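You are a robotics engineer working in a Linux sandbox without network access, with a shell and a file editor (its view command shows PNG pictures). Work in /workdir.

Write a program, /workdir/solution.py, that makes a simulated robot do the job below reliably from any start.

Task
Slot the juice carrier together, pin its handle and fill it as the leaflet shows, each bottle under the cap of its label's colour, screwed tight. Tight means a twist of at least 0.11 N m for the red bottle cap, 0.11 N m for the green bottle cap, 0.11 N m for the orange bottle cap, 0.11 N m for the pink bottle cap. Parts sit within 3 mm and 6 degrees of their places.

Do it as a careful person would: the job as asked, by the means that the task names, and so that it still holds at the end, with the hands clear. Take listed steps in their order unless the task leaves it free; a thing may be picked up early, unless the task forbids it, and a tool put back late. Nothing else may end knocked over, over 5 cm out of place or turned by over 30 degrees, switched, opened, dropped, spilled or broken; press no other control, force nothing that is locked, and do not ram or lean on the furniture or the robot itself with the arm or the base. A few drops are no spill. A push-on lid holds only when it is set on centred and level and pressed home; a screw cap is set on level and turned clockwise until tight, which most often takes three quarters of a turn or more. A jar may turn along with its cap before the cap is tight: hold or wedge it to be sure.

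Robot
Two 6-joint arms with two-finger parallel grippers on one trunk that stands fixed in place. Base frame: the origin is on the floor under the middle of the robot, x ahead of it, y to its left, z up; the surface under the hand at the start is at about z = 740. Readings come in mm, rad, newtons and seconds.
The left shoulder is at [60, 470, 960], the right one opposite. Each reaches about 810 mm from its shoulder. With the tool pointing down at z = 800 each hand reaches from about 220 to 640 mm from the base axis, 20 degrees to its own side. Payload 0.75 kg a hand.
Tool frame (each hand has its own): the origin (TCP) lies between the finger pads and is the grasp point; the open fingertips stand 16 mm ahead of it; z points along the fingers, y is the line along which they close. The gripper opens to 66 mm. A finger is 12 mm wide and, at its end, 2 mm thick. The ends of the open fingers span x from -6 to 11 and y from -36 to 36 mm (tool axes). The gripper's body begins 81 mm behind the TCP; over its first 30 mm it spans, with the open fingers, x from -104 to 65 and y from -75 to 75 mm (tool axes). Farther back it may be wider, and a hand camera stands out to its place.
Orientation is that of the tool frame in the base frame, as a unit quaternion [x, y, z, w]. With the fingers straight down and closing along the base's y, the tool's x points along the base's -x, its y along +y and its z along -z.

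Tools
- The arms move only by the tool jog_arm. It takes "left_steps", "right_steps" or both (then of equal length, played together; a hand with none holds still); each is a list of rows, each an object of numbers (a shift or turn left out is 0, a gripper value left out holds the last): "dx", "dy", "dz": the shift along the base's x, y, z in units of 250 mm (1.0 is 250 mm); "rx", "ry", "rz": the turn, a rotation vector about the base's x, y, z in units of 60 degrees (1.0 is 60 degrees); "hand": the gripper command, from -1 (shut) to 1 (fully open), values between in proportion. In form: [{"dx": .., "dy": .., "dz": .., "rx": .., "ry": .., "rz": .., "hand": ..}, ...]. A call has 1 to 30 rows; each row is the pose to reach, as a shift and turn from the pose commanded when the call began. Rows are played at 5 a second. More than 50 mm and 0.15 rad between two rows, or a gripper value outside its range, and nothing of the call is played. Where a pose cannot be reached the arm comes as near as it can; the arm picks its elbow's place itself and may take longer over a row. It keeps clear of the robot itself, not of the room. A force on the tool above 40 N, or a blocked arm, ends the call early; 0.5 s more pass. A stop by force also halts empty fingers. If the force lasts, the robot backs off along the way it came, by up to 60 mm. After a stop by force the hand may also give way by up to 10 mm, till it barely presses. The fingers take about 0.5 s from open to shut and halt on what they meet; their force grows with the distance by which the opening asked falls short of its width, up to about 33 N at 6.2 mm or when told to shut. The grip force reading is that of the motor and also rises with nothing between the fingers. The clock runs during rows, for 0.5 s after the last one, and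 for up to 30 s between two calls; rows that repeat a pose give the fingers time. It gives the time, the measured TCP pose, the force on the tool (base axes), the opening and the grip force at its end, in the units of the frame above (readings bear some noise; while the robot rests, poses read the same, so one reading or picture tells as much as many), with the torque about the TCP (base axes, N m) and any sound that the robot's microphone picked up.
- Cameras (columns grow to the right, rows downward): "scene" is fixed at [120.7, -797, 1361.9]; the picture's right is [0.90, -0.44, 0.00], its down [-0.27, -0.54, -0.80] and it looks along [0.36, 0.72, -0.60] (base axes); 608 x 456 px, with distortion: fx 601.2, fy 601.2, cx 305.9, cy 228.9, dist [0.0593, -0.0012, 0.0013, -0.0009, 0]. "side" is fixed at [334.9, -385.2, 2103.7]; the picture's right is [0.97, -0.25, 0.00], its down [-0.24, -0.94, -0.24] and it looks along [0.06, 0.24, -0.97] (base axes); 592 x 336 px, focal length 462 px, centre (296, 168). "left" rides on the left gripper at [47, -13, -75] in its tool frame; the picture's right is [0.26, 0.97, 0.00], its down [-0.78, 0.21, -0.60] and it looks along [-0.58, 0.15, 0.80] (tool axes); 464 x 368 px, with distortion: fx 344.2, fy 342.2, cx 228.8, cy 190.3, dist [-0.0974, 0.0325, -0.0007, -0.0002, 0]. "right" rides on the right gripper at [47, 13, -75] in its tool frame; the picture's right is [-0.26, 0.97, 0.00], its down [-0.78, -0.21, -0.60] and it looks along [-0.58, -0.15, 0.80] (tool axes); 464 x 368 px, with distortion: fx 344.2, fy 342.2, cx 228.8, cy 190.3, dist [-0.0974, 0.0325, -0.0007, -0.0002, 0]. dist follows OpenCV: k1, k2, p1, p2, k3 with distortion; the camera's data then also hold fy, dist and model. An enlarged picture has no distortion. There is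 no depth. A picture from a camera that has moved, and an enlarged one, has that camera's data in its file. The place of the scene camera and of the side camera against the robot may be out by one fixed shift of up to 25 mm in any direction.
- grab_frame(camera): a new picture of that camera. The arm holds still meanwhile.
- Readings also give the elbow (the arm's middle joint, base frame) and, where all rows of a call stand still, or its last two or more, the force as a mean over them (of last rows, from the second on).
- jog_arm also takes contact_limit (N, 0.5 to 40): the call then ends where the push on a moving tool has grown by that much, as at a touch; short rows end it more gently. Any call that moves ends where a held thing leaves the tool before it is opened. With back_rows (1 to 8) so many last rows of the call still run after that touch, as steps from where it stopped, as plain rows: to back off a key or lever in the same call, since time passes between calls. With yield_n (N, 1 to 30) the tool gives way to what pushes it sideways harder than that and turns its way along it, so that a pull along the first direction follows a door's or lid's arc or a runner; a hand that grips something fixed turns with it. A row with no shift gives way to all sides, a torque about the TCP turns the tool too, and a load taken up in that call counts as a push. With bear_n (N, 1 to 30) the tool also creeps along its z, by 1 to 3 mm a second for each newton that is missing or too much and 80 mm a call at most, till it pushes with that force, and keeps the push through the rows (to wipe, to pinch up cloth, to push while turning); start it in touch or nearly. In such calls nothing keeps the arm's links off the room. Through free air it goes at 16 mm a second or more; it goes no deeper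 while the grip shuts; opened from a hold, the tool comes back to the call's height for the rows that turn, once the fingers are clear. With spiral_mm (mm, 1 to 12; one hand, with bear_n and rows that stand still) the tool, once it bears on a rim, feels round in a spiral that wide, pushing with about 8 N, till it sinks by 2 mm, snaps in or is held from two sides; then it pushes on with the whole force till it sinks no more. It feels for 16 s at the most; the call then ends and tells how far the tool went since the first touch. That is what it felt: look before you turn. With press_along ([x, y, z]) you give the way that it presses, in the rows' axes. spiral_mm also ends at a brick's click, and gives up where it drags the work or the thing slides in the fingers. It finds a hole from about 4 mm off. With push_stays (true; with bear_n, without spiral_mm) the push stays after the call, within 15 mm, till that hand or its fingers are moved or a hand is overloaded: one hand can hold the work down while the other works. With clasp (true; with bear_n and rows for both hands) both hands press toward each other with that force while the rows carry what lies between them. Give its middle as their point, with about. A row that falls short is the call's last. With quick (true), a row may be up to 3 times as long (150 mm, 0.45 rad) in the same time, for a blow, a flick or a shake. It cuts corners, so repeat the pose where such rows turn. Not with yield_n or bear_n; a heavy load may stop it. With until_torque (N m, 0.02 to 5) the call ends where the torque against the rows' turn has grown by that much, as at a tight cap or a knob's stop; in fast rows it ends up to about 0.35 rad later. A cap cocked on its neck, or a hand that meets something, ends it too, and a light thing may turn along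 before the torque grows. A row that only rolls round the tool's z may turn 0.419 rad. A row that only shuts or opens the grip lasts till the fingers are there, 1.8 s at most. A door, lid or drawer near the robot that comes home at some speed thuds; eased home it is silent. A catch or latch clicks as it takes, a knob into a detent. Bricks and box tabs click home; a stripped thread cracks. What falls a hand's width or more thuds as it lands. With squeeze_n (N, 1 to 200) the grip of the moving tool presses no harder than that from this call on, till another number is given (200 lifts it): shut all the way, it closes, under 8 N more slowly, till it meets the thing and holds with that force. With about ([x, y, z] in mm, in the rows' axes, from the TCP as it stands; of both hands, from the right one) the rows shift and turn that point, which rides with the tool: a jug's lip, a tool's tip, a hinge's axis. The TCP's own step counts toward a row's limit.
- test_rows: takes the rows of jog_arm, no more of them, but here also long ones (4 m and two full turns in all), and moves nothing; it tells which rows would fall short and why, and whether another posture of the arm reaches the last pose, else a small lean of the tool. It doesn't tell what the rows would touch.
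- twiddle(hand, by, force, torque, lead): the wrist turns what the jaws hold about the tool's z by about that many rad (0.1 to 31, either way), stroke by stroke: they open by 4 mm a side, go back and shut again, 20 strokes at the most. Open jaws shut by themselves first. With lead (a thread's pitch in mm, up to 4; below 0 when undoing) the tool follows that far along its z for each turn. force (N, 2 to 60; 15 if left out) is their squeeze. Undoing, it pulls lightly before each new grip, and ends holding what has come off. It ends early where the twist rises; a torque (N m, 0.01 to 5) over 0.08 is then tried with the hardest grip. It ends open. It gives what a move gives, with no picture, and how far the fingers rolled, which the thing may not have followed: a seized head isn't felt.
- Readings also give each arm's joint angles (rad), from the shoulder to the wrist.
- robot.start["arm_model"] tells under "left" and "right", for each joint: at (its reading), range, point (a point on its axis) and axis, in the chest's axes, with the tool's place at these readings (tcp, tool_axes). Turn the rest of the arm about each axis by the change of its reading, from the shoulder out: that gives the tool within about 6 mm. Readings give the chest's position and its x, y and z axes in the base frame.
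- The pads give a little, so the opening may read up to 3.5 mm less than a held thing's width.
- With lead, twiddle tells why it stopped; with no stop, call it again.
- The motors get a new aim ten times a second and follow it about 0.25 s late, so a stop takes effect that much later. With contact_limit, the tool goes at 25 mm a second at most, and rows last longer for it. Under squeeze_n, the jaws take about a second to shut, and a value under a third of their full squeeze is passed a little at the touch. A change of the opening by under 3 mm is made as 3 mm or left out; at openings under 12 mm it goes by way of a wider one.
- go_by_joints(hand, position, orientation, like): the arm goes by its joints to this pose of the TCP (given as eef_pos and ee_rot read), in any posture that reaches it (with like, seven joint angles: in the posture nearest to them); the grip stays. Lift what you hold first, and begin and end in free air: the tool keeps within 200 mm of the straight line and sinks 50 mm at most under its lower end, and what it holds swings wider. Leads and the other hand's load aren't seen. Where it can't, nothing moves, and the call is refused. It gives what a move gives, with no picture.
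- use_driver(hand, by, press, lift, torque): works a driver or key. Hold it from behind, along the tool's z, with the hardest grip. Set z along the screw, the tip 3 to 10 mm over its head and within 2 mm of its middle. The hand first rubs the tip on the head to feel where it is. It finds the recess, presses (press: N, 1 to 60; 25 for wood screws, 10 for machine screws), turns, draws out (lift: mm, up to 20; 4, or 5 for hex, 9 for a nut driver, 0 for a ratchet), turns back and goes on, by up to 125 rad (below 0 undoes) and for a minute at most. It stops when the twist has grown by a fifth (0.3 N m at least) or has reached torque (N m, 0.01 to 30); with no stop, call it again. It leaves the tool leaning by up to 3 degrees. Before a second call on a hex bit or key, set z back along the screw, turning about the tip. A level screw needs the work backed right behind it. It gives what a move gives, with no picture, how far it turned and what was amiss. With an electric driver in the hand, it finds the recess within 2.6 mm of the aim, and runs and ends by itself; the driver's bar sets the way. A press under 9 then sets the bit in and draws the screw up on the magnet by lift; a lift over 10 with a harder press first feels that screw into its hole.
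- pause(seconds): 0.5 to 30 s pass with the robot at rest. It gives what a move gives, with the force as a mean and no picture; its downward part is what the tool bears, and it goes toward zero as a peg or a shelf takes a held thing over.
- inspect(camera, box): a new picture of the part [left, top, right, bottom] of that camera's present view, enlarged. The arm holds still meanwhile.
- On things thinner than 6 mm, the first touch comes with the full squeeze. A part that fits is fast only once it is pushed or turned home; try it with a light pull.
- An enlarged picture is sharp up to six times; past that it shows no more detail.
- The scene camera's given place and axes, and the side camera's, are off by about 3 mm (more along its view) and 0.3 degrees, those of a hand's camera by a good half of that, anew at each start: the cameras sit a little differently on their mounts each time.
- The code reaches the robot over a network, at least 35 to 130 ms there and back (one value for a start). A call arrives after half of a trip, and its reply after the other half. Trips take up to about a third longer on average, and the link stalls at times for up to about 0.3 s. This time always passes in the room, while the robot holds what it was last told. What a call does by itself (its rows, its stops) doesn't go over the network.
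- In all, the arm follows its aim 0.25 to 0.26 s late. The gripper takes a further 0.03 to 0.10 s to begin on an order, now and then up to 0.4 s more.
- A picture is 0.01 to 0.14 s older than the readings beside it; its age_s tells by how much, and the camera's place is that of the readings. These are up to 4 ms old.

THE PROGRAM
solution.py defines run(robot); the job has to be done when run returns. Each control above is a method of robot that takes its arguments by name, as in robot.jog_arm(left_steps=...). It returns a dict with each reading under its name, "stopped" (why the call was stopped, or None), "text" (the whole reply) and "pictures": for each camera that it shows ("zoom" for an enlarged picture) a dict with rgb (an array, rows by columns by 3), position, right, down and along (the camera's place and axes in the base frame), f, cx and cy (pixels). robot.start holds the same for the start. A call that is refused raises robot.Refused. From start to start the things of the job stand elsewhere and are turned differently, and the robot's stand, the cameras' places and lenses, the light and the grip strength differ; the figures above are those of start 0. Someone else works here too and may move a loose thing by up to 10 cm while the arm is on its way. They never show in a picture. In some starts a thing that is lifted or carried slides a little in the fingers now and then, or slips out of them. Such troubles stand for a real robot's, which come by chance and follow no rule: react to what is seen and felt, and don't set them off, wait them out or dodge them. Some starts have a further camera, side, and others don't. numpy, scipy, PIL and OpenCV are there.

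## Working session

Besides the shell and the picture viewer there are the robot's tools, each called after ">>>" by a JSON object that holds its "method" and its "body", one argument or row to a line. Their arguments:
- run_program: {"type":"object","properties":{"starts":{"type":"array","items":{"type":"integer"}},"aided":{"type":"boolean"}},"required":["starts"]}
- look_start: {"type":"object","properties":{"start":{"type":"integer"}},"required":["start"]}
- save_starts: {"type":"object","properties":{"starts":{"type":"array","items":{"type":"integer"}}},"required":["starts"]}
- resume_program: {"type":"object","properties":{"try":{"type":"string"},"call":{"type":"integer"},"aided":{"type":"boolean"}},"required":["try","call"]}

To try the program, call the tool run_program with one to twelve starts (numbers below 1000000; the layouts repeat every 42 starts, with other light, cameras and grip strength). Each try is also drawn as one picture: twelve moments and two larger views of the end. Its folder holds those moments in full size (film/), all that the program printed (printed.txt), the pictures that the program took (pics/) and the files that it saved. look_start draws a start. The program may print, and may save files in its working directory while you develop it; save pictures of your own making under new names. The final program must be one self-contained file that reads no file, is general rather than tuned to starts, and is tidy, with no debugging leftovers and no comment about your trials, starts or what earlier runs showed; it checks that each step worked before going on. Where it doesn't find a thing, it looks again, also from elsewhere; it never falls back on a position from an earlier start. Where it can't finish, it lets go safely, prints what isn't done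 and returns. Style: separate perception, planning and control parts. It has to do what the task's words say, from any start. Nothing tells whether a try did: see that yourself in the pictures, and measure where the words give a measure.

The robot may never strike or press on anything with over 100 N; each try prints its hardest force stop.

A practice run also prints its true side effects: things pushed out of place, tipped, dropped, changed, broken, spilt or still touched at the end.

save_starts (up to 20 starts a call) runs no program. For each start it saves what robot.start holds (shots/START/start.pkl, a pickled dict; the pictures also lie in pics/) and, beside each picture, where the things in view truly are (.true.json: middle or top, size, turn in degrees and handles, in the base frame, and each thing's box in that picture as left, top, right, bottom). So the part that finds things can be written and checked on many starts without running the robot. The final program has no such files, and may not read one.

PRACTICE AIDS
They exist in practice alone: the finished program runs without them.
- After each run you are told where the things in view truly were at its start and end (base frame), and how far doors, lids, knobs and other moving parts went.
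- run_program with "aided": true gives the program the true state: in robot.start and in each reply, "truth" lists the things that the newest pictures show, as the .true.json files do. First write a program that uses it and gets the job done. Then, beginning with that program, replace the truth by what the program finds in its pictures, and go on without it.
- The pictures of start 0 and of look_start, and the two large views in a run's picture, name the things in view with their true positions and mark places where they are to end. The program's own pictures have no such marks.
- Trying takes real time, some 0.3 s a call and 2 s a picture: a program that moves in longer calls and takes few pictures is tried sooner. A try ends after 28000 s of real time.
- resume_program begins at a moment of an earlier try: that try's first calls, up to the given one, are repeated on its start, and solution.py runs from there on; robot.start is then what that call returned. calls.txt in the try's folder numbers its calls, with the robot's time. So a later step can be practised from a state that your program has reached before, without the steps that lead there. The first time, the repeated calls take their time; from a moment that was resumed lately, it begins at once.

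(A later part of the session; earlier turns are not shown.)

View /workdir/v/a.png

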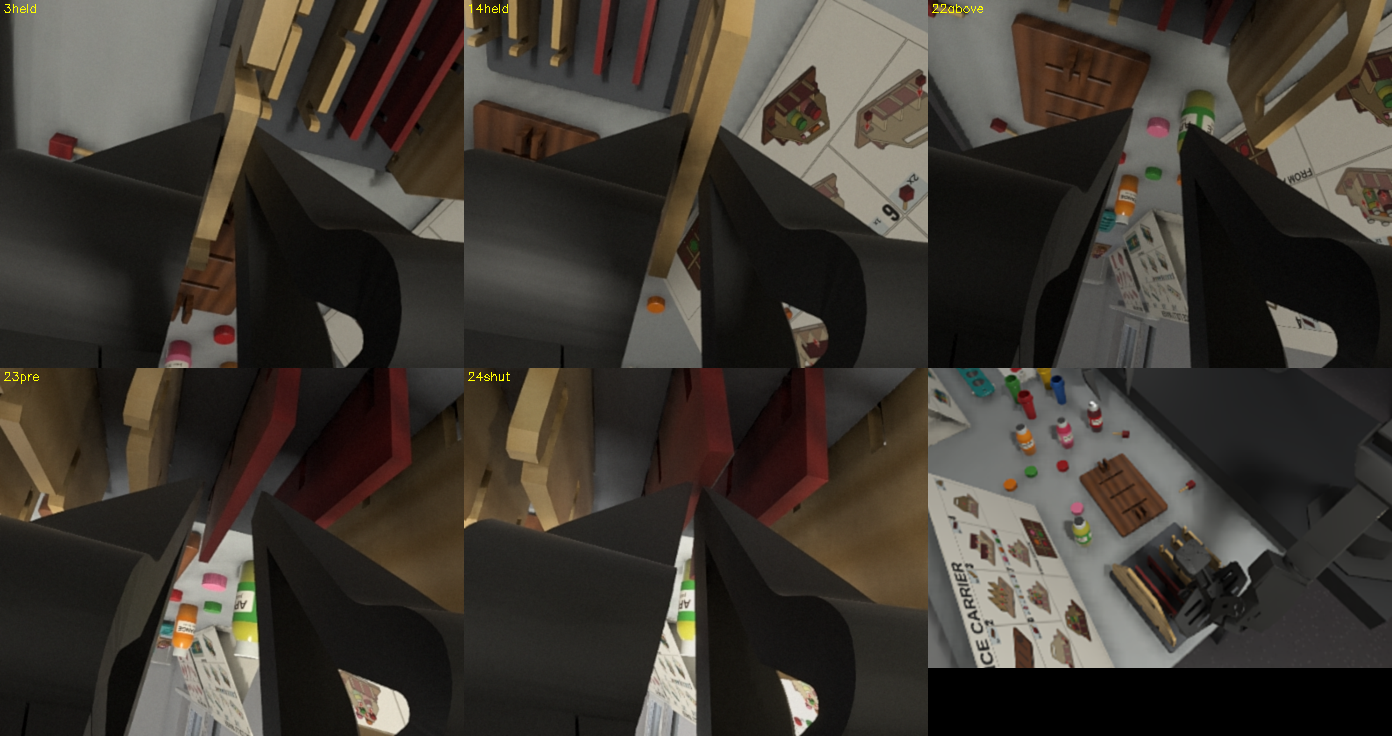

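```bash
cd /workdir && ls -la && ls exp runs && cat exp/base.py exp/arm.py
```

```text
total 116
drwxr-xr-x  8 agent agent  4096 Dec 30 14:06 .
drwxr-xr-x 22 root  root   4096 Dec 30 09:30 ..
drwxr-xr-x  2 agent agent  4096 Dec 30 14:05 exp
-rw-r--r--  1 agent agent   918 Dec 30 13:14 lay.py
-rw-r--r--  1 agent agent   268 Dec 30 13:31 ld.py
-rw-r--r--  1 agent agent   794 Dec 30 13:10 mont.py
-rwxr-xr-x  1 agent agent    83 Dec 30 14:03 out.sh
drwxr-xr-x  2 agent agent  4096 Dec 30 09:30 pics
drwxr-xr-x  9 agent agent  4096 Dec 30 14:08 runs
drwxr-xr-x 34 agent agent  4096 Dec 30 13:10 shots
-rw-r--r--  1 agent agent 10173 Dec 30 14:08 solution.py
drwxr-xr-x  3 agent agent  4096 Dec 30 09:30 start0
-rw-r--r--  1 agent agent 17701 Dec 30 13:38 t1.pkl
-rw-r--r--  1 agent agent  1568 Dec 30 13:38 t1.py
-rw-r--r--  1 agent agent 17701 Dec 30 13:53 t2.pkl
-rw-r--r--  1 agent agent  2706 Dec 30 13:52 t2.py
-rw-r--r--  1 agent agent  2184 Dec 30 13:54 t3.py
-rw-r--r--  1 agent agent   869 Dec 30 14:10 t4.py
drwxr-xr-x  2 agent agent  4096 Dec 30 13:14 v
exp:
arm.py
base.py
e1.py
e2.py
e3.py
e4.py
vis.py

runs:
003_start0
004_start0
005_start11
006_start11
007_start11
008_start11
009_start11
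import numpy as np, pickle, time
from scipy.spatial.transform import Rotation as Rot
def Rz(a):
    c,s=np.cos(a),np.sin(a);return np.array([[c,-s,0],[s,c,0],[0,0,1.]])
def Ry(a):
    c,s=np.cos(a),np.sin(a);return np.array([[c,0,s],[0,1,0],[-s,0,c]])
def Rx(a):
    c,s=np.cos(a),np.sin(a);return np.array([[1,0,0],[0,c,-s],[0,s,c]])
def pose(R,p):
    T=np.eye(4);T[:3,:3]=R;T[:3,3]=p;return T
def inv(T):
    return pose(T[:3,:3].T,-T[:3,:3].T@T[:3,3])
def rv(v): return Rot.from_rotvec(v).as_matrix()
def lg(R): return Rot.from_matrix(R).as_rotvec()
DOWN=np.diag([-1.,1,-1])
SG={'left':-1,'right':1}
LO=np.array([-3.05433,-1.81514,0.03491,-3.05433,-1.8326,-3.05433]);HI=np.array([3.05433,1.22173,3.10669,3.05433,2.19911,3.05433])
def fk(h,q):
    s=SG[h];A=Rz(s*q[0]);W=np.array([60,-470*s,960.])+A@(Ry(q[1])@[59.55,0,300]+Ry(q[1]+q[2])@[0,0,300.])
    R=A@Ry(q[1]+q[2])@Rz(s*q[3])@Ry(q[4])@Rz(s*q[5]);return pose(R,W+R[:,2]*199.8)
def ik(h,T):
    s=SG[h];W=T[:3,3]-T[:3,2]*199.8-np.array([60,-470*s,960.]);az=np.arctan2(W[1],W[0]);r=np.hypot(W[0],W[1]);d=np.linalg.norm(W)
    a=np.hypot(59.55,300);b=300.
    if d>a+b-1: return None
    up=np.arctan2(r,W[2])-np.arccos((a*a+d*d-b*b)/(2*a*d));fo=np.arctan2(r,W[2])+np.arccos((b*b+d*d-a*a)/(2*b*d))
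    q2=up-np.arctan2(59.55,300);M=(Rz(az)@Ry(fo)).T@T[:3,:3]
    q=np.array([s*az,q2,fo-q2,s*np.arctan2(M[1,2],M[0,2]),np.arccos(M[2,2]),s*np.arctan2(M[2,1],-M[2,0])])
    return q if np.all(q>LO+.03) and np.all(q<HI-.03) else None
def q6(r,h): return np.array(r[h+'_joint angles'])[[0,1,3,4,5,6]]
def rd(r,h): return pose(Rot.from_quat(r[h+'_ee_rot']).as_matrix(),r[h+'_eef_pos'])
def mount(h):
    s=SG[h];rt=np.array([-.2564*s,.9666,0]);al=np.array([-.5762,-.1531*s,.8028]);al/=np.linalg.norm(al);rt-=al*(rt@al);rt/=np.linalg.norm(rt)
    return pose(np.c_[rt,np.cross(al,rt),al],[47,12.6*s,-76.55])
class Bot:
    def __init__(s,robot):
        s.robot=robot;s.r=robot.start;s.cmd={h:rd(s.r,h) for h in SG};s.log=[]
    def joints(s,h,T):
        q=ik(h,T)
        s.r=s.robot.go_by_joints(hand=h,position=list(map(float,T[:3,3])),orientation=list(map(float,Rot.from_matrix(T[:3,:3]).as_quat())),like=[float(x) for x in np.insert(q,2,0)]);s.cmd[h]=T.copy()
    def line(s,h,T,step=30,hold=0,hand=None,rstep=.14,**kw):
        C=s.cmd[h];d=T[:3,3]-C[:3,3];w=lg(T[:3,:3]@C[:3,:3].T)
        n=int(max(1,np.ceil(np.linalg.norm(d)/step),np.ceil(np.linalg.norm(w)/rstep)))
        rows=[]
        for k in list(range(1,n+1))+[n]*hold:
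            v=np.r_[d/250,w/np.radians(60)]*k/n;row=dict(zip(('dx','dy','dz','rx','ry','rz'),map(float,v)))
            if hand is not None: row['hand']=hand
            rows.append(row)
        s.r=s.robot.jog_arm(**{h+'_steps':rows},**kw);s.cmd[h]=T.copy()
        if s.r['stopped']: print('stopped',s.r['stopped'])
        return s.r
    def shift(s,h,d,**kw):
        T=s.cmd[h].copy();T[:3,3]+=d;return s.line(h,T,**kw)
    def grip(s,h,v,n=4,**kw): return s.line(h,s.cmd[h],hold=n-1,hand=v,**kw)
    def snap(s,cam,box=None,tag=''):
        r=s.robot.grab_frame(camera=cam) if box is None else s.robot.inspect(camera=cam,box=[int(b) for b in box])
        p=dict(r['pictures'][cam if box is None else 'zoom']);p.update(cam=cam,tag=tag,r={k:v for k,v in s.r.items() if k not in('pictures','text','arm_model')},cmd={h:s.cmd[h].copy() for h in SG},truth=r.get('truth'))
        s.log.append(p);return p
    def save(s): pickle.dump(s.log,open('log.pkl','wb'))
    def show(s,h,t=''):
        r=s.r;print(t,r['time_s'],r[h+'_eef_pos'],'err',(rd(r,h)[:3,3]-s.cmd[h][:3,3]).round(1),np.degrees(lg(rd(r,h)[:3,:3]@s.cmd[h][:3,:3].T)).round(1),'F',r[h+'_ft_force'],'M',r[h+'_moment'],'w',r[h+'_gripper_width'],r[h+'_gripper_force'],r['stopped'],[l for l in r['text'].split('\n') if not l.startswith(('left_','right_','chest','time_s','left joints','right joints'))])
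np.set_printoptions(precision=1,suppress=True,linewidth=200)
X,Y,Z=np.eye(3)
def frames(h,q):
    s=SG[h];A=Rz(s*q[0]);S=np.array([60,-470*s,960.]);E=S+A@Ry(q[1])@[59.55,0,300];F=A@Ry(q[1]+q[2]);W=E+F@[0,0,300.];G=F@Rz(s*q[3]);R=G@Ry(q[4])@Rz(s*q[5])
    return [S,S,E,W,W,W],[s*Z,A[:,1],A[:,1],s*F[:,2],G[:,1],s*R[:,2]],R
def grav(h,q):
    P,A,R=frames(h,q);ms=[(1,.79,P[1]+(P[2]-P[1])*.7),(2,.32,P[2]+(P[3]-P[2])*.35),(3,.41,P[2]+(P[3]-P[2])*.85),(4,.115,P[3]+R[:,2]*40),(5,.7,P[3]+R[:,2]*110+R[:,0]*-10)]
    return np.array([sum(m*9.81*np.cross(c-P[j],-Z)@A[j]/1000 for k,m,c in ms if k>=j) for j in range(6)])
def jac(h,q):
    P,A,R=frames(h,q);p=P[3]+R[:,2]*199.8;return np.array([np.r_[np.cross(A[j],p-P[j]),A[j]] for j in range(6)]).T
def fuse(r,h):
    q=q6(r,h);T=fk(h,q);E=rd(r,h);e=np.r_[E[:3,3]-T[:3,3],lg(E[:3,:3]@T[:3,:3].T)];w=1/np.array([.12]*3+[.0015]*3);J=jac(h,q)*w[:,None]
    return q+np.linalg.solve(J.T@J+np.diag(1/np.array([.0006,.0006,.0006,.0007,.0007,.0007])**2),J.T@(e*w))
SAG=np.array([0,2.6,2.2,11,8,0])*1e-3;W0=np.array([1.5,0,0,2.5,3,3])*1e-3;W1=np.array([0,1.8,1.7,2,2,0])*1e-3;SOFT=np.array([4,5.8,5.8,24,13,40])*1e-3
def err(A,B): return np.r_[A[:3,3]-B[:3,3],np.degrees(lg(A[:3,:3]@B[:3,:3].T))]
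class Arm:
    def __init__(s,bot,h,offs):
        s.b=bot;s.h=h;s.offs=np.array(offs);s.res=np.zeros((2,6));s.dir=np.zeros(6);s.resync()
    @property
    def q(s): return fuse(s.b.r,s.h)+s.offs
    @property
    def T(s): return fk(s.h,s.q)
    def tau(s):
        P,A,R=frames(s.h,s.q);F=np.array(s.b.r[s.h+'_ft_force']);M=np.array(s.b.r[s.h+'_moment']);return np.array([A[j]@(np.cross((P[3]-P[j])/1000,F) if j<3 else M) for j in range(6)])
    def resync(s):
        s.b.cmd[s.h]=rd(s.b.r,s.h);s.c=s.q;s.hid=(grav(s.h,s.q)*1e-3*[0,2,2,10,8,0]+s.tau()*SOFT*[0,1,1,0,0,0]);s.dir[:]=0;s.goal=s.T
    def lead(s,q,d):
        g=grav(s.h,q);return s.hid-SAG*g+d*(W0+W1*np.abs(g))+np.where(d>0,s.res[1],np.where(d<0,s.res[0],s.res.mean(0)))
    def joints(s,T):
        q=ik(s.h,T);s.hid=np.zeros(6);s.c=q+s.lead(q,np.zeros(6));s.b.joints(s.h,fk(s.h,s.c-s.offs));s.dir[:]=0;s.goal=T.copy()
    def rows(s,qs,hand=None):
        C=s.b.cmd[s.h];rows=[];at=s.q;c=s.c.copy();d=s.dir.copy()
        for q in qs:
            mv=np.abs(q-at)>np.array([.0006,.0007,.0008,.0015,.0015,.003]);d=np.where(mv,np.sign(q-at),d);at=np.where(mv,q,at);c=np.where(mv,q+s.lead(q,d),c)
            T=fk(s.h,c-s.offs);v=np.r_[(T[:3,3]-C[:3,3])/250,lg(T[:3,:3]@C[:3,:3].T)/np.radians(60)];row=dict(zip(('dx','dy','dz','rx','ry','rz'),map(float,v)))
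            if hand is not None: row['hand']=hand
            rows.append(row)
        return rows,c,d,T
    def follow(s,qs,hand=None,learn=True,**kw):
        q0=s.q;rows,c,d,T=s.rows(qs,hand)
        s.b.r=s.b.robot.jog_arm(**{s.h+'_steps':rows},**kw);s.b.cmd[s.h]=T;s.c=c;s.dir=d
        if 'commanded pose is now' in s.b.r['text']: print('   STOP',s.b.r['stopped']);s.resync();return
        if learn:
            q=s.q;e=(c-q)-s.lead(q,d);moved=(q-q0)*d>.0015;k=(d>0).astype(int)
            for j in range(6):
                if moved[j] or e[j]*d[j]>0: s.res[k[j],j]+=e[j]*(.7 if moved[j] else 1)
    def line(s,T,step=25,hold=1,**kw):
        A=s.T;d=T[:3,3]-A[:3,3];w=lg(T[:3,:3]@A[:3,:3].T);n=int(max(1,np.ceil(np.linalg.norm(d)/step),np.ceil(np.linalg.norm(w)/.1)))
        qs=[ik(s.h,pose(rv(w*k/n)@A[:3,:3],A[:3,3]+d*k/n)) for k in list(range(1,n+1))+[n]*hold];s.goal=T.copy()
        for i in range(0,len(qs),30): s.follow(qs[i:i+30],**kw)
    def settle(s,T,tol=.5,n=6,log=False):
        for k in range(n):
            e=err(s.T,T)
            if log: print('    settle',k,e,(s.q-ik(s.h,T))*1e3)
            if np.linalg.norm(e[:3])<tol and np.linalg.norm(e[3:])<.4: break
            s.line(T)
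    def up(s,dz,**kw): s.line(pose(np.eye(3),[0,0,dz])@s.goal,**kw)
    def grip(s,v,n=3,**kw): s.b.grip(s.h,v,n,**kw)
    def show(s,t=''):
        r=s.b.r;h=s.h;print(t,r['time_s'],s.T[:3,3],'err',err(s.T,s.goal),'F',r[h+'_ft_force'],'M',r[h+'_moment'],'w',r[h+'_gripper_width'],r[h+'_gripper_force'],[l for l in r['text'].split('\n') if not l.startswith(('left_','right_','chest','time_s','left joints','right joints','stops so'))])
def truth(b,name=None,cam='scene'):
    p=b.snap(cam,tag='truth');return [(t['name'],t['centre'],t['yaw'],t['tilt']) for t in p['truth'] if name is None or any(n in t['name'] for n in name.split('|'))]
def zoom(b,cam,P,half,tag='z'):
    p=b.snap(cam,tag='pre');d=np.array(P)-p['position'];z=d@p['along'];u=p['cx']+p['f']*(d@p['right'])/z;v=p['cy']+p['f']*(d@p['down'])/z;k=p['f']*half/z;H,W=p['rgb'].shape[:2]
    return b.snap(cam,[max(0,u-k),max(0,v-k*.78),min(W,u+k),min(H,v+k*.78)],tag)
def flat(x,y,yaw,z=740.): return pose(Rz(yaw),[x,y,z])
def tr(x,y,z): return pose(np.eye(3),[x,y,z])
OFFS={'left':np.array([.51,.7,-.73,.52,-1.5,2.1])*.01,'right':np.array([-.18,.3,.3,-1.9,1.87,1.37])*.01}
```

```bash
cd /workdir && cat exp/vis.py && cat lay.py mont.py ld.py out.sh && cat exp/t2.py
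```

```text
import cv2
from base import *
def apply(T,P): return P@T[:3,:3].T+T[:3,3]
def twist(x): return pose(rv(x[3:6]),x[:3])
def flat(x,y,yaw,z=740.): return pose(Rz(yaw),[x,y,z])
class View:
    def __init__(s,p):
        s.rgb=p['rgb'];s.h,s.w=s.rgb.shape[:2];s.f=np.array([p['f'],p.get('fy',p['f'])]);s.c=np.array([p['cx'],p['cy']])-OFF
        s.dist=np.array(p['dist'],float) if p.get('dist') is not None else np.zeros(5)
        U,_,V=np.linalg.svd(np.c_[p['right'],p['down'],p['along']]);s.T=pose(U@V,p['position'])
        s.img=cv2.GaussianBlur(np.log(s.rgb.astype(np.float32)+20),(0,0),.6)
    def px(s,P):
        u=P[:,:2]/np.maximum(P[:,2:],1e-3);k1,k2,p1,p2,k3=s.dist;r=np.minimum((u*u).sum(1,keepdims=True),2);x,y=u[:,:1],u[:,1:]
        return (u*(1+r*(k1+r*(k2+r*k3)))+np.c_[2*p1*x*y+p2*(r+2*x*x),p1*(r+2*y*y)+2*p2*x*y])*s.f+s.c
    def ray(s,uv):
        K=np.array([[s.f[0],0,s.c[0]],[0,s.f[1],s.c[1]],[0,0,1]]);u=cv2.undistortPoints(np.array(uv,float).reshape(-1,1,2),K,s.dist)[:,0];return np.c_[u,np.ones(len(u))]
OFF=0.5
def box(x0,x1,y0,y1,z0,z1):
    return np.array([[-1,0,0,-x0],[1,0,0,x1],[0,-1,0,-y0],[0,1,0,y1],[0,0,-1,-z0],[0,0,1,z1]],float)
class Part:
    def __init__(s): s.rows=[];s.solids=[]
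    def edge(s,a,b,n1,n2,w=1.,step=3.,margin=1.):
        a,b=np.array(a,float),np.array(b,float);L=np.linalg.norm(b-a);d=(b-a)/L;m=min(margin,L/3);n=max(1,int(round((L-2*m)/step)))
        for t in (np.arange(n)+.5)/n*(L-2*m)+m: s.rows.append(np.r_[a+t*d,d,n1,n2,w])
    def done(s):
        A=np.array(s.rows);s.P,s.D,s.N1,s.N2,s.W=A[:,:3],A[:,3:6],A[:,6:9],A[:,9:12],A[:,12];return s
def hidden(P,eye,solids):
    out=np.zeros(len(P),bool);D=eye-P
    for S in solids:
        num=(S[:,3]-.15)-P@S[:,:3].T;den=D@S[:,:3].T;t=num/np.where(np.abs(den)<1e-9,1e-9,den)
        out|=np.maximum(np.where(den<=-1e-9,t,-9).max(1),0)<np.minimum(np.where(den>-1e-9,t,9).min(1),1)
    return out
def visible(view,part,T,mask=None):
    eye=inv(T)[:3,3];V=eye-part.P;V/=np.linalg.norm(V,axis=1,keepdims=True);a=(V*part.N1).sum(1);b=(V*part.N2).sum(1)
    Pc=apply(T,part.P);u=view.px(Pc)
    ok=(np.maximum(a,b)>0)&(Pc[:,2]>20)&(u>3).all(1)&(u[:,0]<view.w-4)&(u[:,1]<view.h-4)
    i=np.flatnonzero(ok);i=i[~hidden(part.P[i],eye,part.solids)]
    if mask is not None: i=i[mask[u[i,1].astype(int),u[i,0].astype(int)]==0]
    return i
def search(view,u,n,R):
    t=np.arange(-R-1,R+1.01,.5);tg=np.c_[-n[:,1],n[:,0]];prof=0
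    for k in(-1.5,0,1.5):
        G=(u+k*tg)[:,None]+t[None,:,None]*n[:,None];G=G.astype(np.float32);prof=prof+cv2.remap(view.img,G[...,0],G[...,1],cv2.INTER_LINEAR,borderMode=cv2.BORDER_REPLICATE)/3
    g=prof[:,2:]-prof[:,:-2];m=g.mean(2,keepdims=True);g=np.sqrt(m[...,0]**2+4*((g-m)**2).mean(2));t=t[1:-1]
    pk=(g[:,1:-1]>g[:,:-2])&(g[:,1:-1]>=g[:,2:]);den=g[:,:-2]-2*g[:,1:-1]+g[:,2:];off=t[1:-1]+.25*(g[:,:-2]-g[:,2:])/np.minimum(den,-1e-9)
    st=np.where(pk,g[:,1:-1],0);k=np.argsort(-st,1)[:,:4];return np.take_along_axis(np.where(pk,off,0),k,1),np.take_along_axis(st,k,1)
def fit1(view,part,T,radii=(12,8,5,3,2,2),mask=None,prior=None):
    T0=T.copy();c=apply(T,part.P).mean(0)
    for R in radii:
        i=visible(view,part,T,mask)
        if len(i)<10: return T,None
        P=apply(T,part.P[i]);u=view.px(P);d=view.px(P+.1*part.D[i]@T[:3,:3].T)-u;d/=np.linalg.norm(d,axis=1,keepdims=True)+1e-9;n=np.c_[-d[:,1],d[:,0]]
        off,st=search(view,u,n,R);st=st**2/(st**2+.04**2)*(st/(st.max(1,keepdims=True)+1e-6))**.5
        for it in range(3):
            P=apply(T,part.P[i]);e=off-((view.px(P)-u)*n).sum(1,keepdims=True);sg=max(R/3,.5)
            w=st*np.exp(-.5*(e/sg)**2);w/=w.sum(1,keepdims=True)+.1;W=w.sum(1);r=(w*e).sum(1)/(W+1e-9);W=W*part.W[i]
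            g=np.c_[n*view.f,-((n*view.f)*P[:,:2]).sum(1)/P[:,2]]/P[:,2:];J=np.c_[g,np.cross(P-c,g)]
            H=J.T@(J*W[:,None]);x=np.linalg.solve(H+np.diag([.01]*3+[100.]*3),J.T@(W*r))
            T=pose(np.eye(3),c)@twist(x)@pose(np.eye(3),-c)@T
    return T,dict(i=i,W=W,r=r,H=H,J=J,n=n,u=u,frac=(W/part.W[i]>.5).mean(),rms=np.sqrt((W*r*r).sum()/W.sum()))
def draw(view,part,T,im=None,k=2,col=(0,255,0),mask=None):
    if im is None: im=cv2.resize(np.ascontiguousarray(view.rgb[:,:,::-1]),None,fx=k,fy=k,interpolation=cv2.INTER_CUBIC)
    for u in view.px(apply(T,part.P[visible(view,part,T,mask)])): cv2.circle(im,tuple(np.round((u+.5)*k-.5).astype(int)),0 if k<2 else 1,col,-1)
    return im
X,Y,Z=np.eye(3)
def floor_model(g):
    m=Part();L,Wd,Hh=g['L'],g['W'],g['H']
    for s in(-1,1):
        m.edge([-L+8,s*Wd,Hh],[L-8,s*Wd,Hh],Z,s*Y);m.edge([s*L,-Wd+8,Hh],[s*L,Wd-8,Hh],Z,s*X)
    for c in(-g['p'],0,g['p']):
        for s in(-1,1):
            a,b,ch=g['sw'],g['sl'],g['ch']
            m.edge([c+s*(a+ch),-b,Hh],[c+s*(a+ch),b,Hh],Z,Z,step=3)
            m.edge([c-a,s*(b+ch),Hh],[c+a,s*(b+ch),Hh],Z,Z,step=1.5)
    for s in(-1,1):
        for t in(-1,1):
            x=sorted([s*g['x0'],s*g['x1']]);y=sorted([t*g['y0'],t*g['y1']]);m.solids.append(box(*x,*y,0,g['ph']))
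            for xx,sx in zip(x,(-1,1)):
                for yy,sy in zip(y,(-1,1)): m.edge([xx,yy,Hh],[xx,yy,g['ph']-3],sx*X,sy*Y)
            m.edge([x[0],t*g['y1'],g['ph']],[x[1],t*g['y1'],g['ph']],Z,t*Y)
    return m.done()
G0=dict(L=102,W=68,H=12,p=48,sw=3.2,sl=35,ch=1,x0=72,x1=96,y0=3.5,y1=11,ph=44)
def omaps(view,blur=2):
    gx=cv2.Sobel(view.img,cv2.CV_32F,1,0,scale=1/8);gy=cv2.Sobel(view.img,cv2.CV_32F,0,1,scale=1/8)
    def dot(a,b): ma,mb=a.mean(2),b.mean(2);return ma*mb+4*((a*b).mean(2)-ma*mb)
    xx,yy,xy=dot(gx,gx),dot(gy,gy),dot(gx,gy);e=xx+yy;s=1/(e+.03**2);C,S=(xx-yy)*s,2*xy*s;out=[]
    for a in np.arange(8)*np.pi/8:
        m=np.maximum(C*np.cos(2*a)+S*np.sin(2*a),0).astype(np.float32)**2;out.append(cv2.GaussianBlur(cv2.dilate(m,np.ones((3,3))),(0,0),blur))
    return np.array(out)
def coarse(view,part,T,R=40,mask=None,turns=(-.06,-.03,0,.03,.06),scales=(.96,1,1.04)):
    M=omaps(view);M=M if mask is None else M*(mask==0);M=np.pad(M,((0,0),(R+30,R+30),(R+30,R+30)));i=visible(view,part,T,mask);c=apply(T,part.P[i]).mean(0);best=(-1,)
    for a in turns:
      for sc in scales:
        Tt=pose(np.eye(3),c*sc)@pose(rv(a*c/np.linalg.norm(c)),0)@pose(np.eye(3),-c)@T
        P=apply(Tt,part.P[i]);u=view.px(P);d=view.px(P+.1*part.D[i]@Tt[:3,:3].T)-u;k=np.round((np.arctan2(d[:,1],d[:,0])+np.pi/2)/(np.pi/8)).astype(int)%8;u=np.round(u).astype(int)+30
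        S=sum(M[kk,y:y+2*R+1,x:x+2*R+1] for kk,(x,y) in zip(k,u))/len(u);y,x=np.unravel_index(S.argmax(),S.shape)
        if S[y,x]>best[0]: best=(S[y,x],Tt,x-R,y-R)
    sc,Tt,x,y=best;u=view.px(c[None])[0];a,b=view.ray([u,u+[x,y]]);a/=np.linalg.norm(a);b/=np.linalg.norm(b)
    return pose(rv(np.cross(a,b)),0)@Tt,sc
import json,glob,pickle
def things(s):
    out=[]
    for f in glob.glob(f'shots/{s}/pics/*.true.json'):
        for t in json.load(open(f))['things']:
            if not any(o['name']==t['name'] and o['centre']==t['centre'] for o in out): out.append(t)
    return out
if __name__=='__main__':
  for s in range(32):
    T=things(s); st=pickle.load(open(f'shots/{s}/start.pkl','rb')); st.update(st.get('pictures',{}))
    print(s,'side' in st, st['scene']['position'],st['scene']['rgb'].shape,st['scene']['f'],st['left']['rgb'].shape,st['left']['f'],st['left_eef_pos'],st['right_eef_pos'])
    print('   ',' | '.join(f"{t['name'].split()[0][:4]}{t['name'].split()[-1][0]} {t['centre'][0]:.0f},{t['centre'][1]:.0f}"+(f",{t['centre'][2]:.0f} y{t['yaw']:.0f}" if t['name'].split()[-1] in('floor','pin') or 'handle' in t['name'] else '') for t in sorted(T,key=lambda t:t['name'].split()[::-1]) if 'side' not in t['name']))
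import sys,cv2,numpy as np
def mont(files,out,cols=3,scale=1.0,labels=None):
    ims=[cv2.imread(f) if isinstance(f,str) else f for f in files]
    ims=[cv2.resize(i,None,fx=scale,fy=scale,interpolation=cv2.INTER_AREA if scale<1 else cv2.INTER_CUBIC) if scale!=1 else i for i in ims]
    h=max(i.shape[0] for i in ims);w=max(i.shape[1] for i in ims)
    rows=(len(ims)+cols-1)//cols
    M=np.zeros((rows*h,cols*w,3),np.uint8)
    for k,i in enumerate(ims):
        r,c=divmod(k,cols);M[r*h:r*h+i.shape[0],c*w:c*w+i.shape[1]]=i
        l=labels[k] if labels else (files[k][-28:] if isinstance(files[k],str) else '')
        cv2.putText(M,l,(c*w+3,r*h+12),0,0.4,(0,255,255),1)
    cv2.imwrite(out,M)
if __name__=='__main__':
    mont(sys.argv[4:],sys.argv[1],int(sys.argv[2]),float(sys.argv[3]))
import pickle,sys,cv2,numpy as np
sys.path.insert(0,'/workdir/exp')
from mont import mont
def load(run): 
    import glob
    return pickle.load(open(glob.glob(f'/workdir/runs/{run:03d}_*/log.pkl')[0],'rb'))
def bgr(p): return np.ascontiguousarray(p['rgb'][:,:,::-1])
#!/bin/bash
cat $(ls -d /workdir/runs/*/ | tail -1)printed.txt | cut -c1-${1:-220}cat: exp/t2.py: No such file or directory
```

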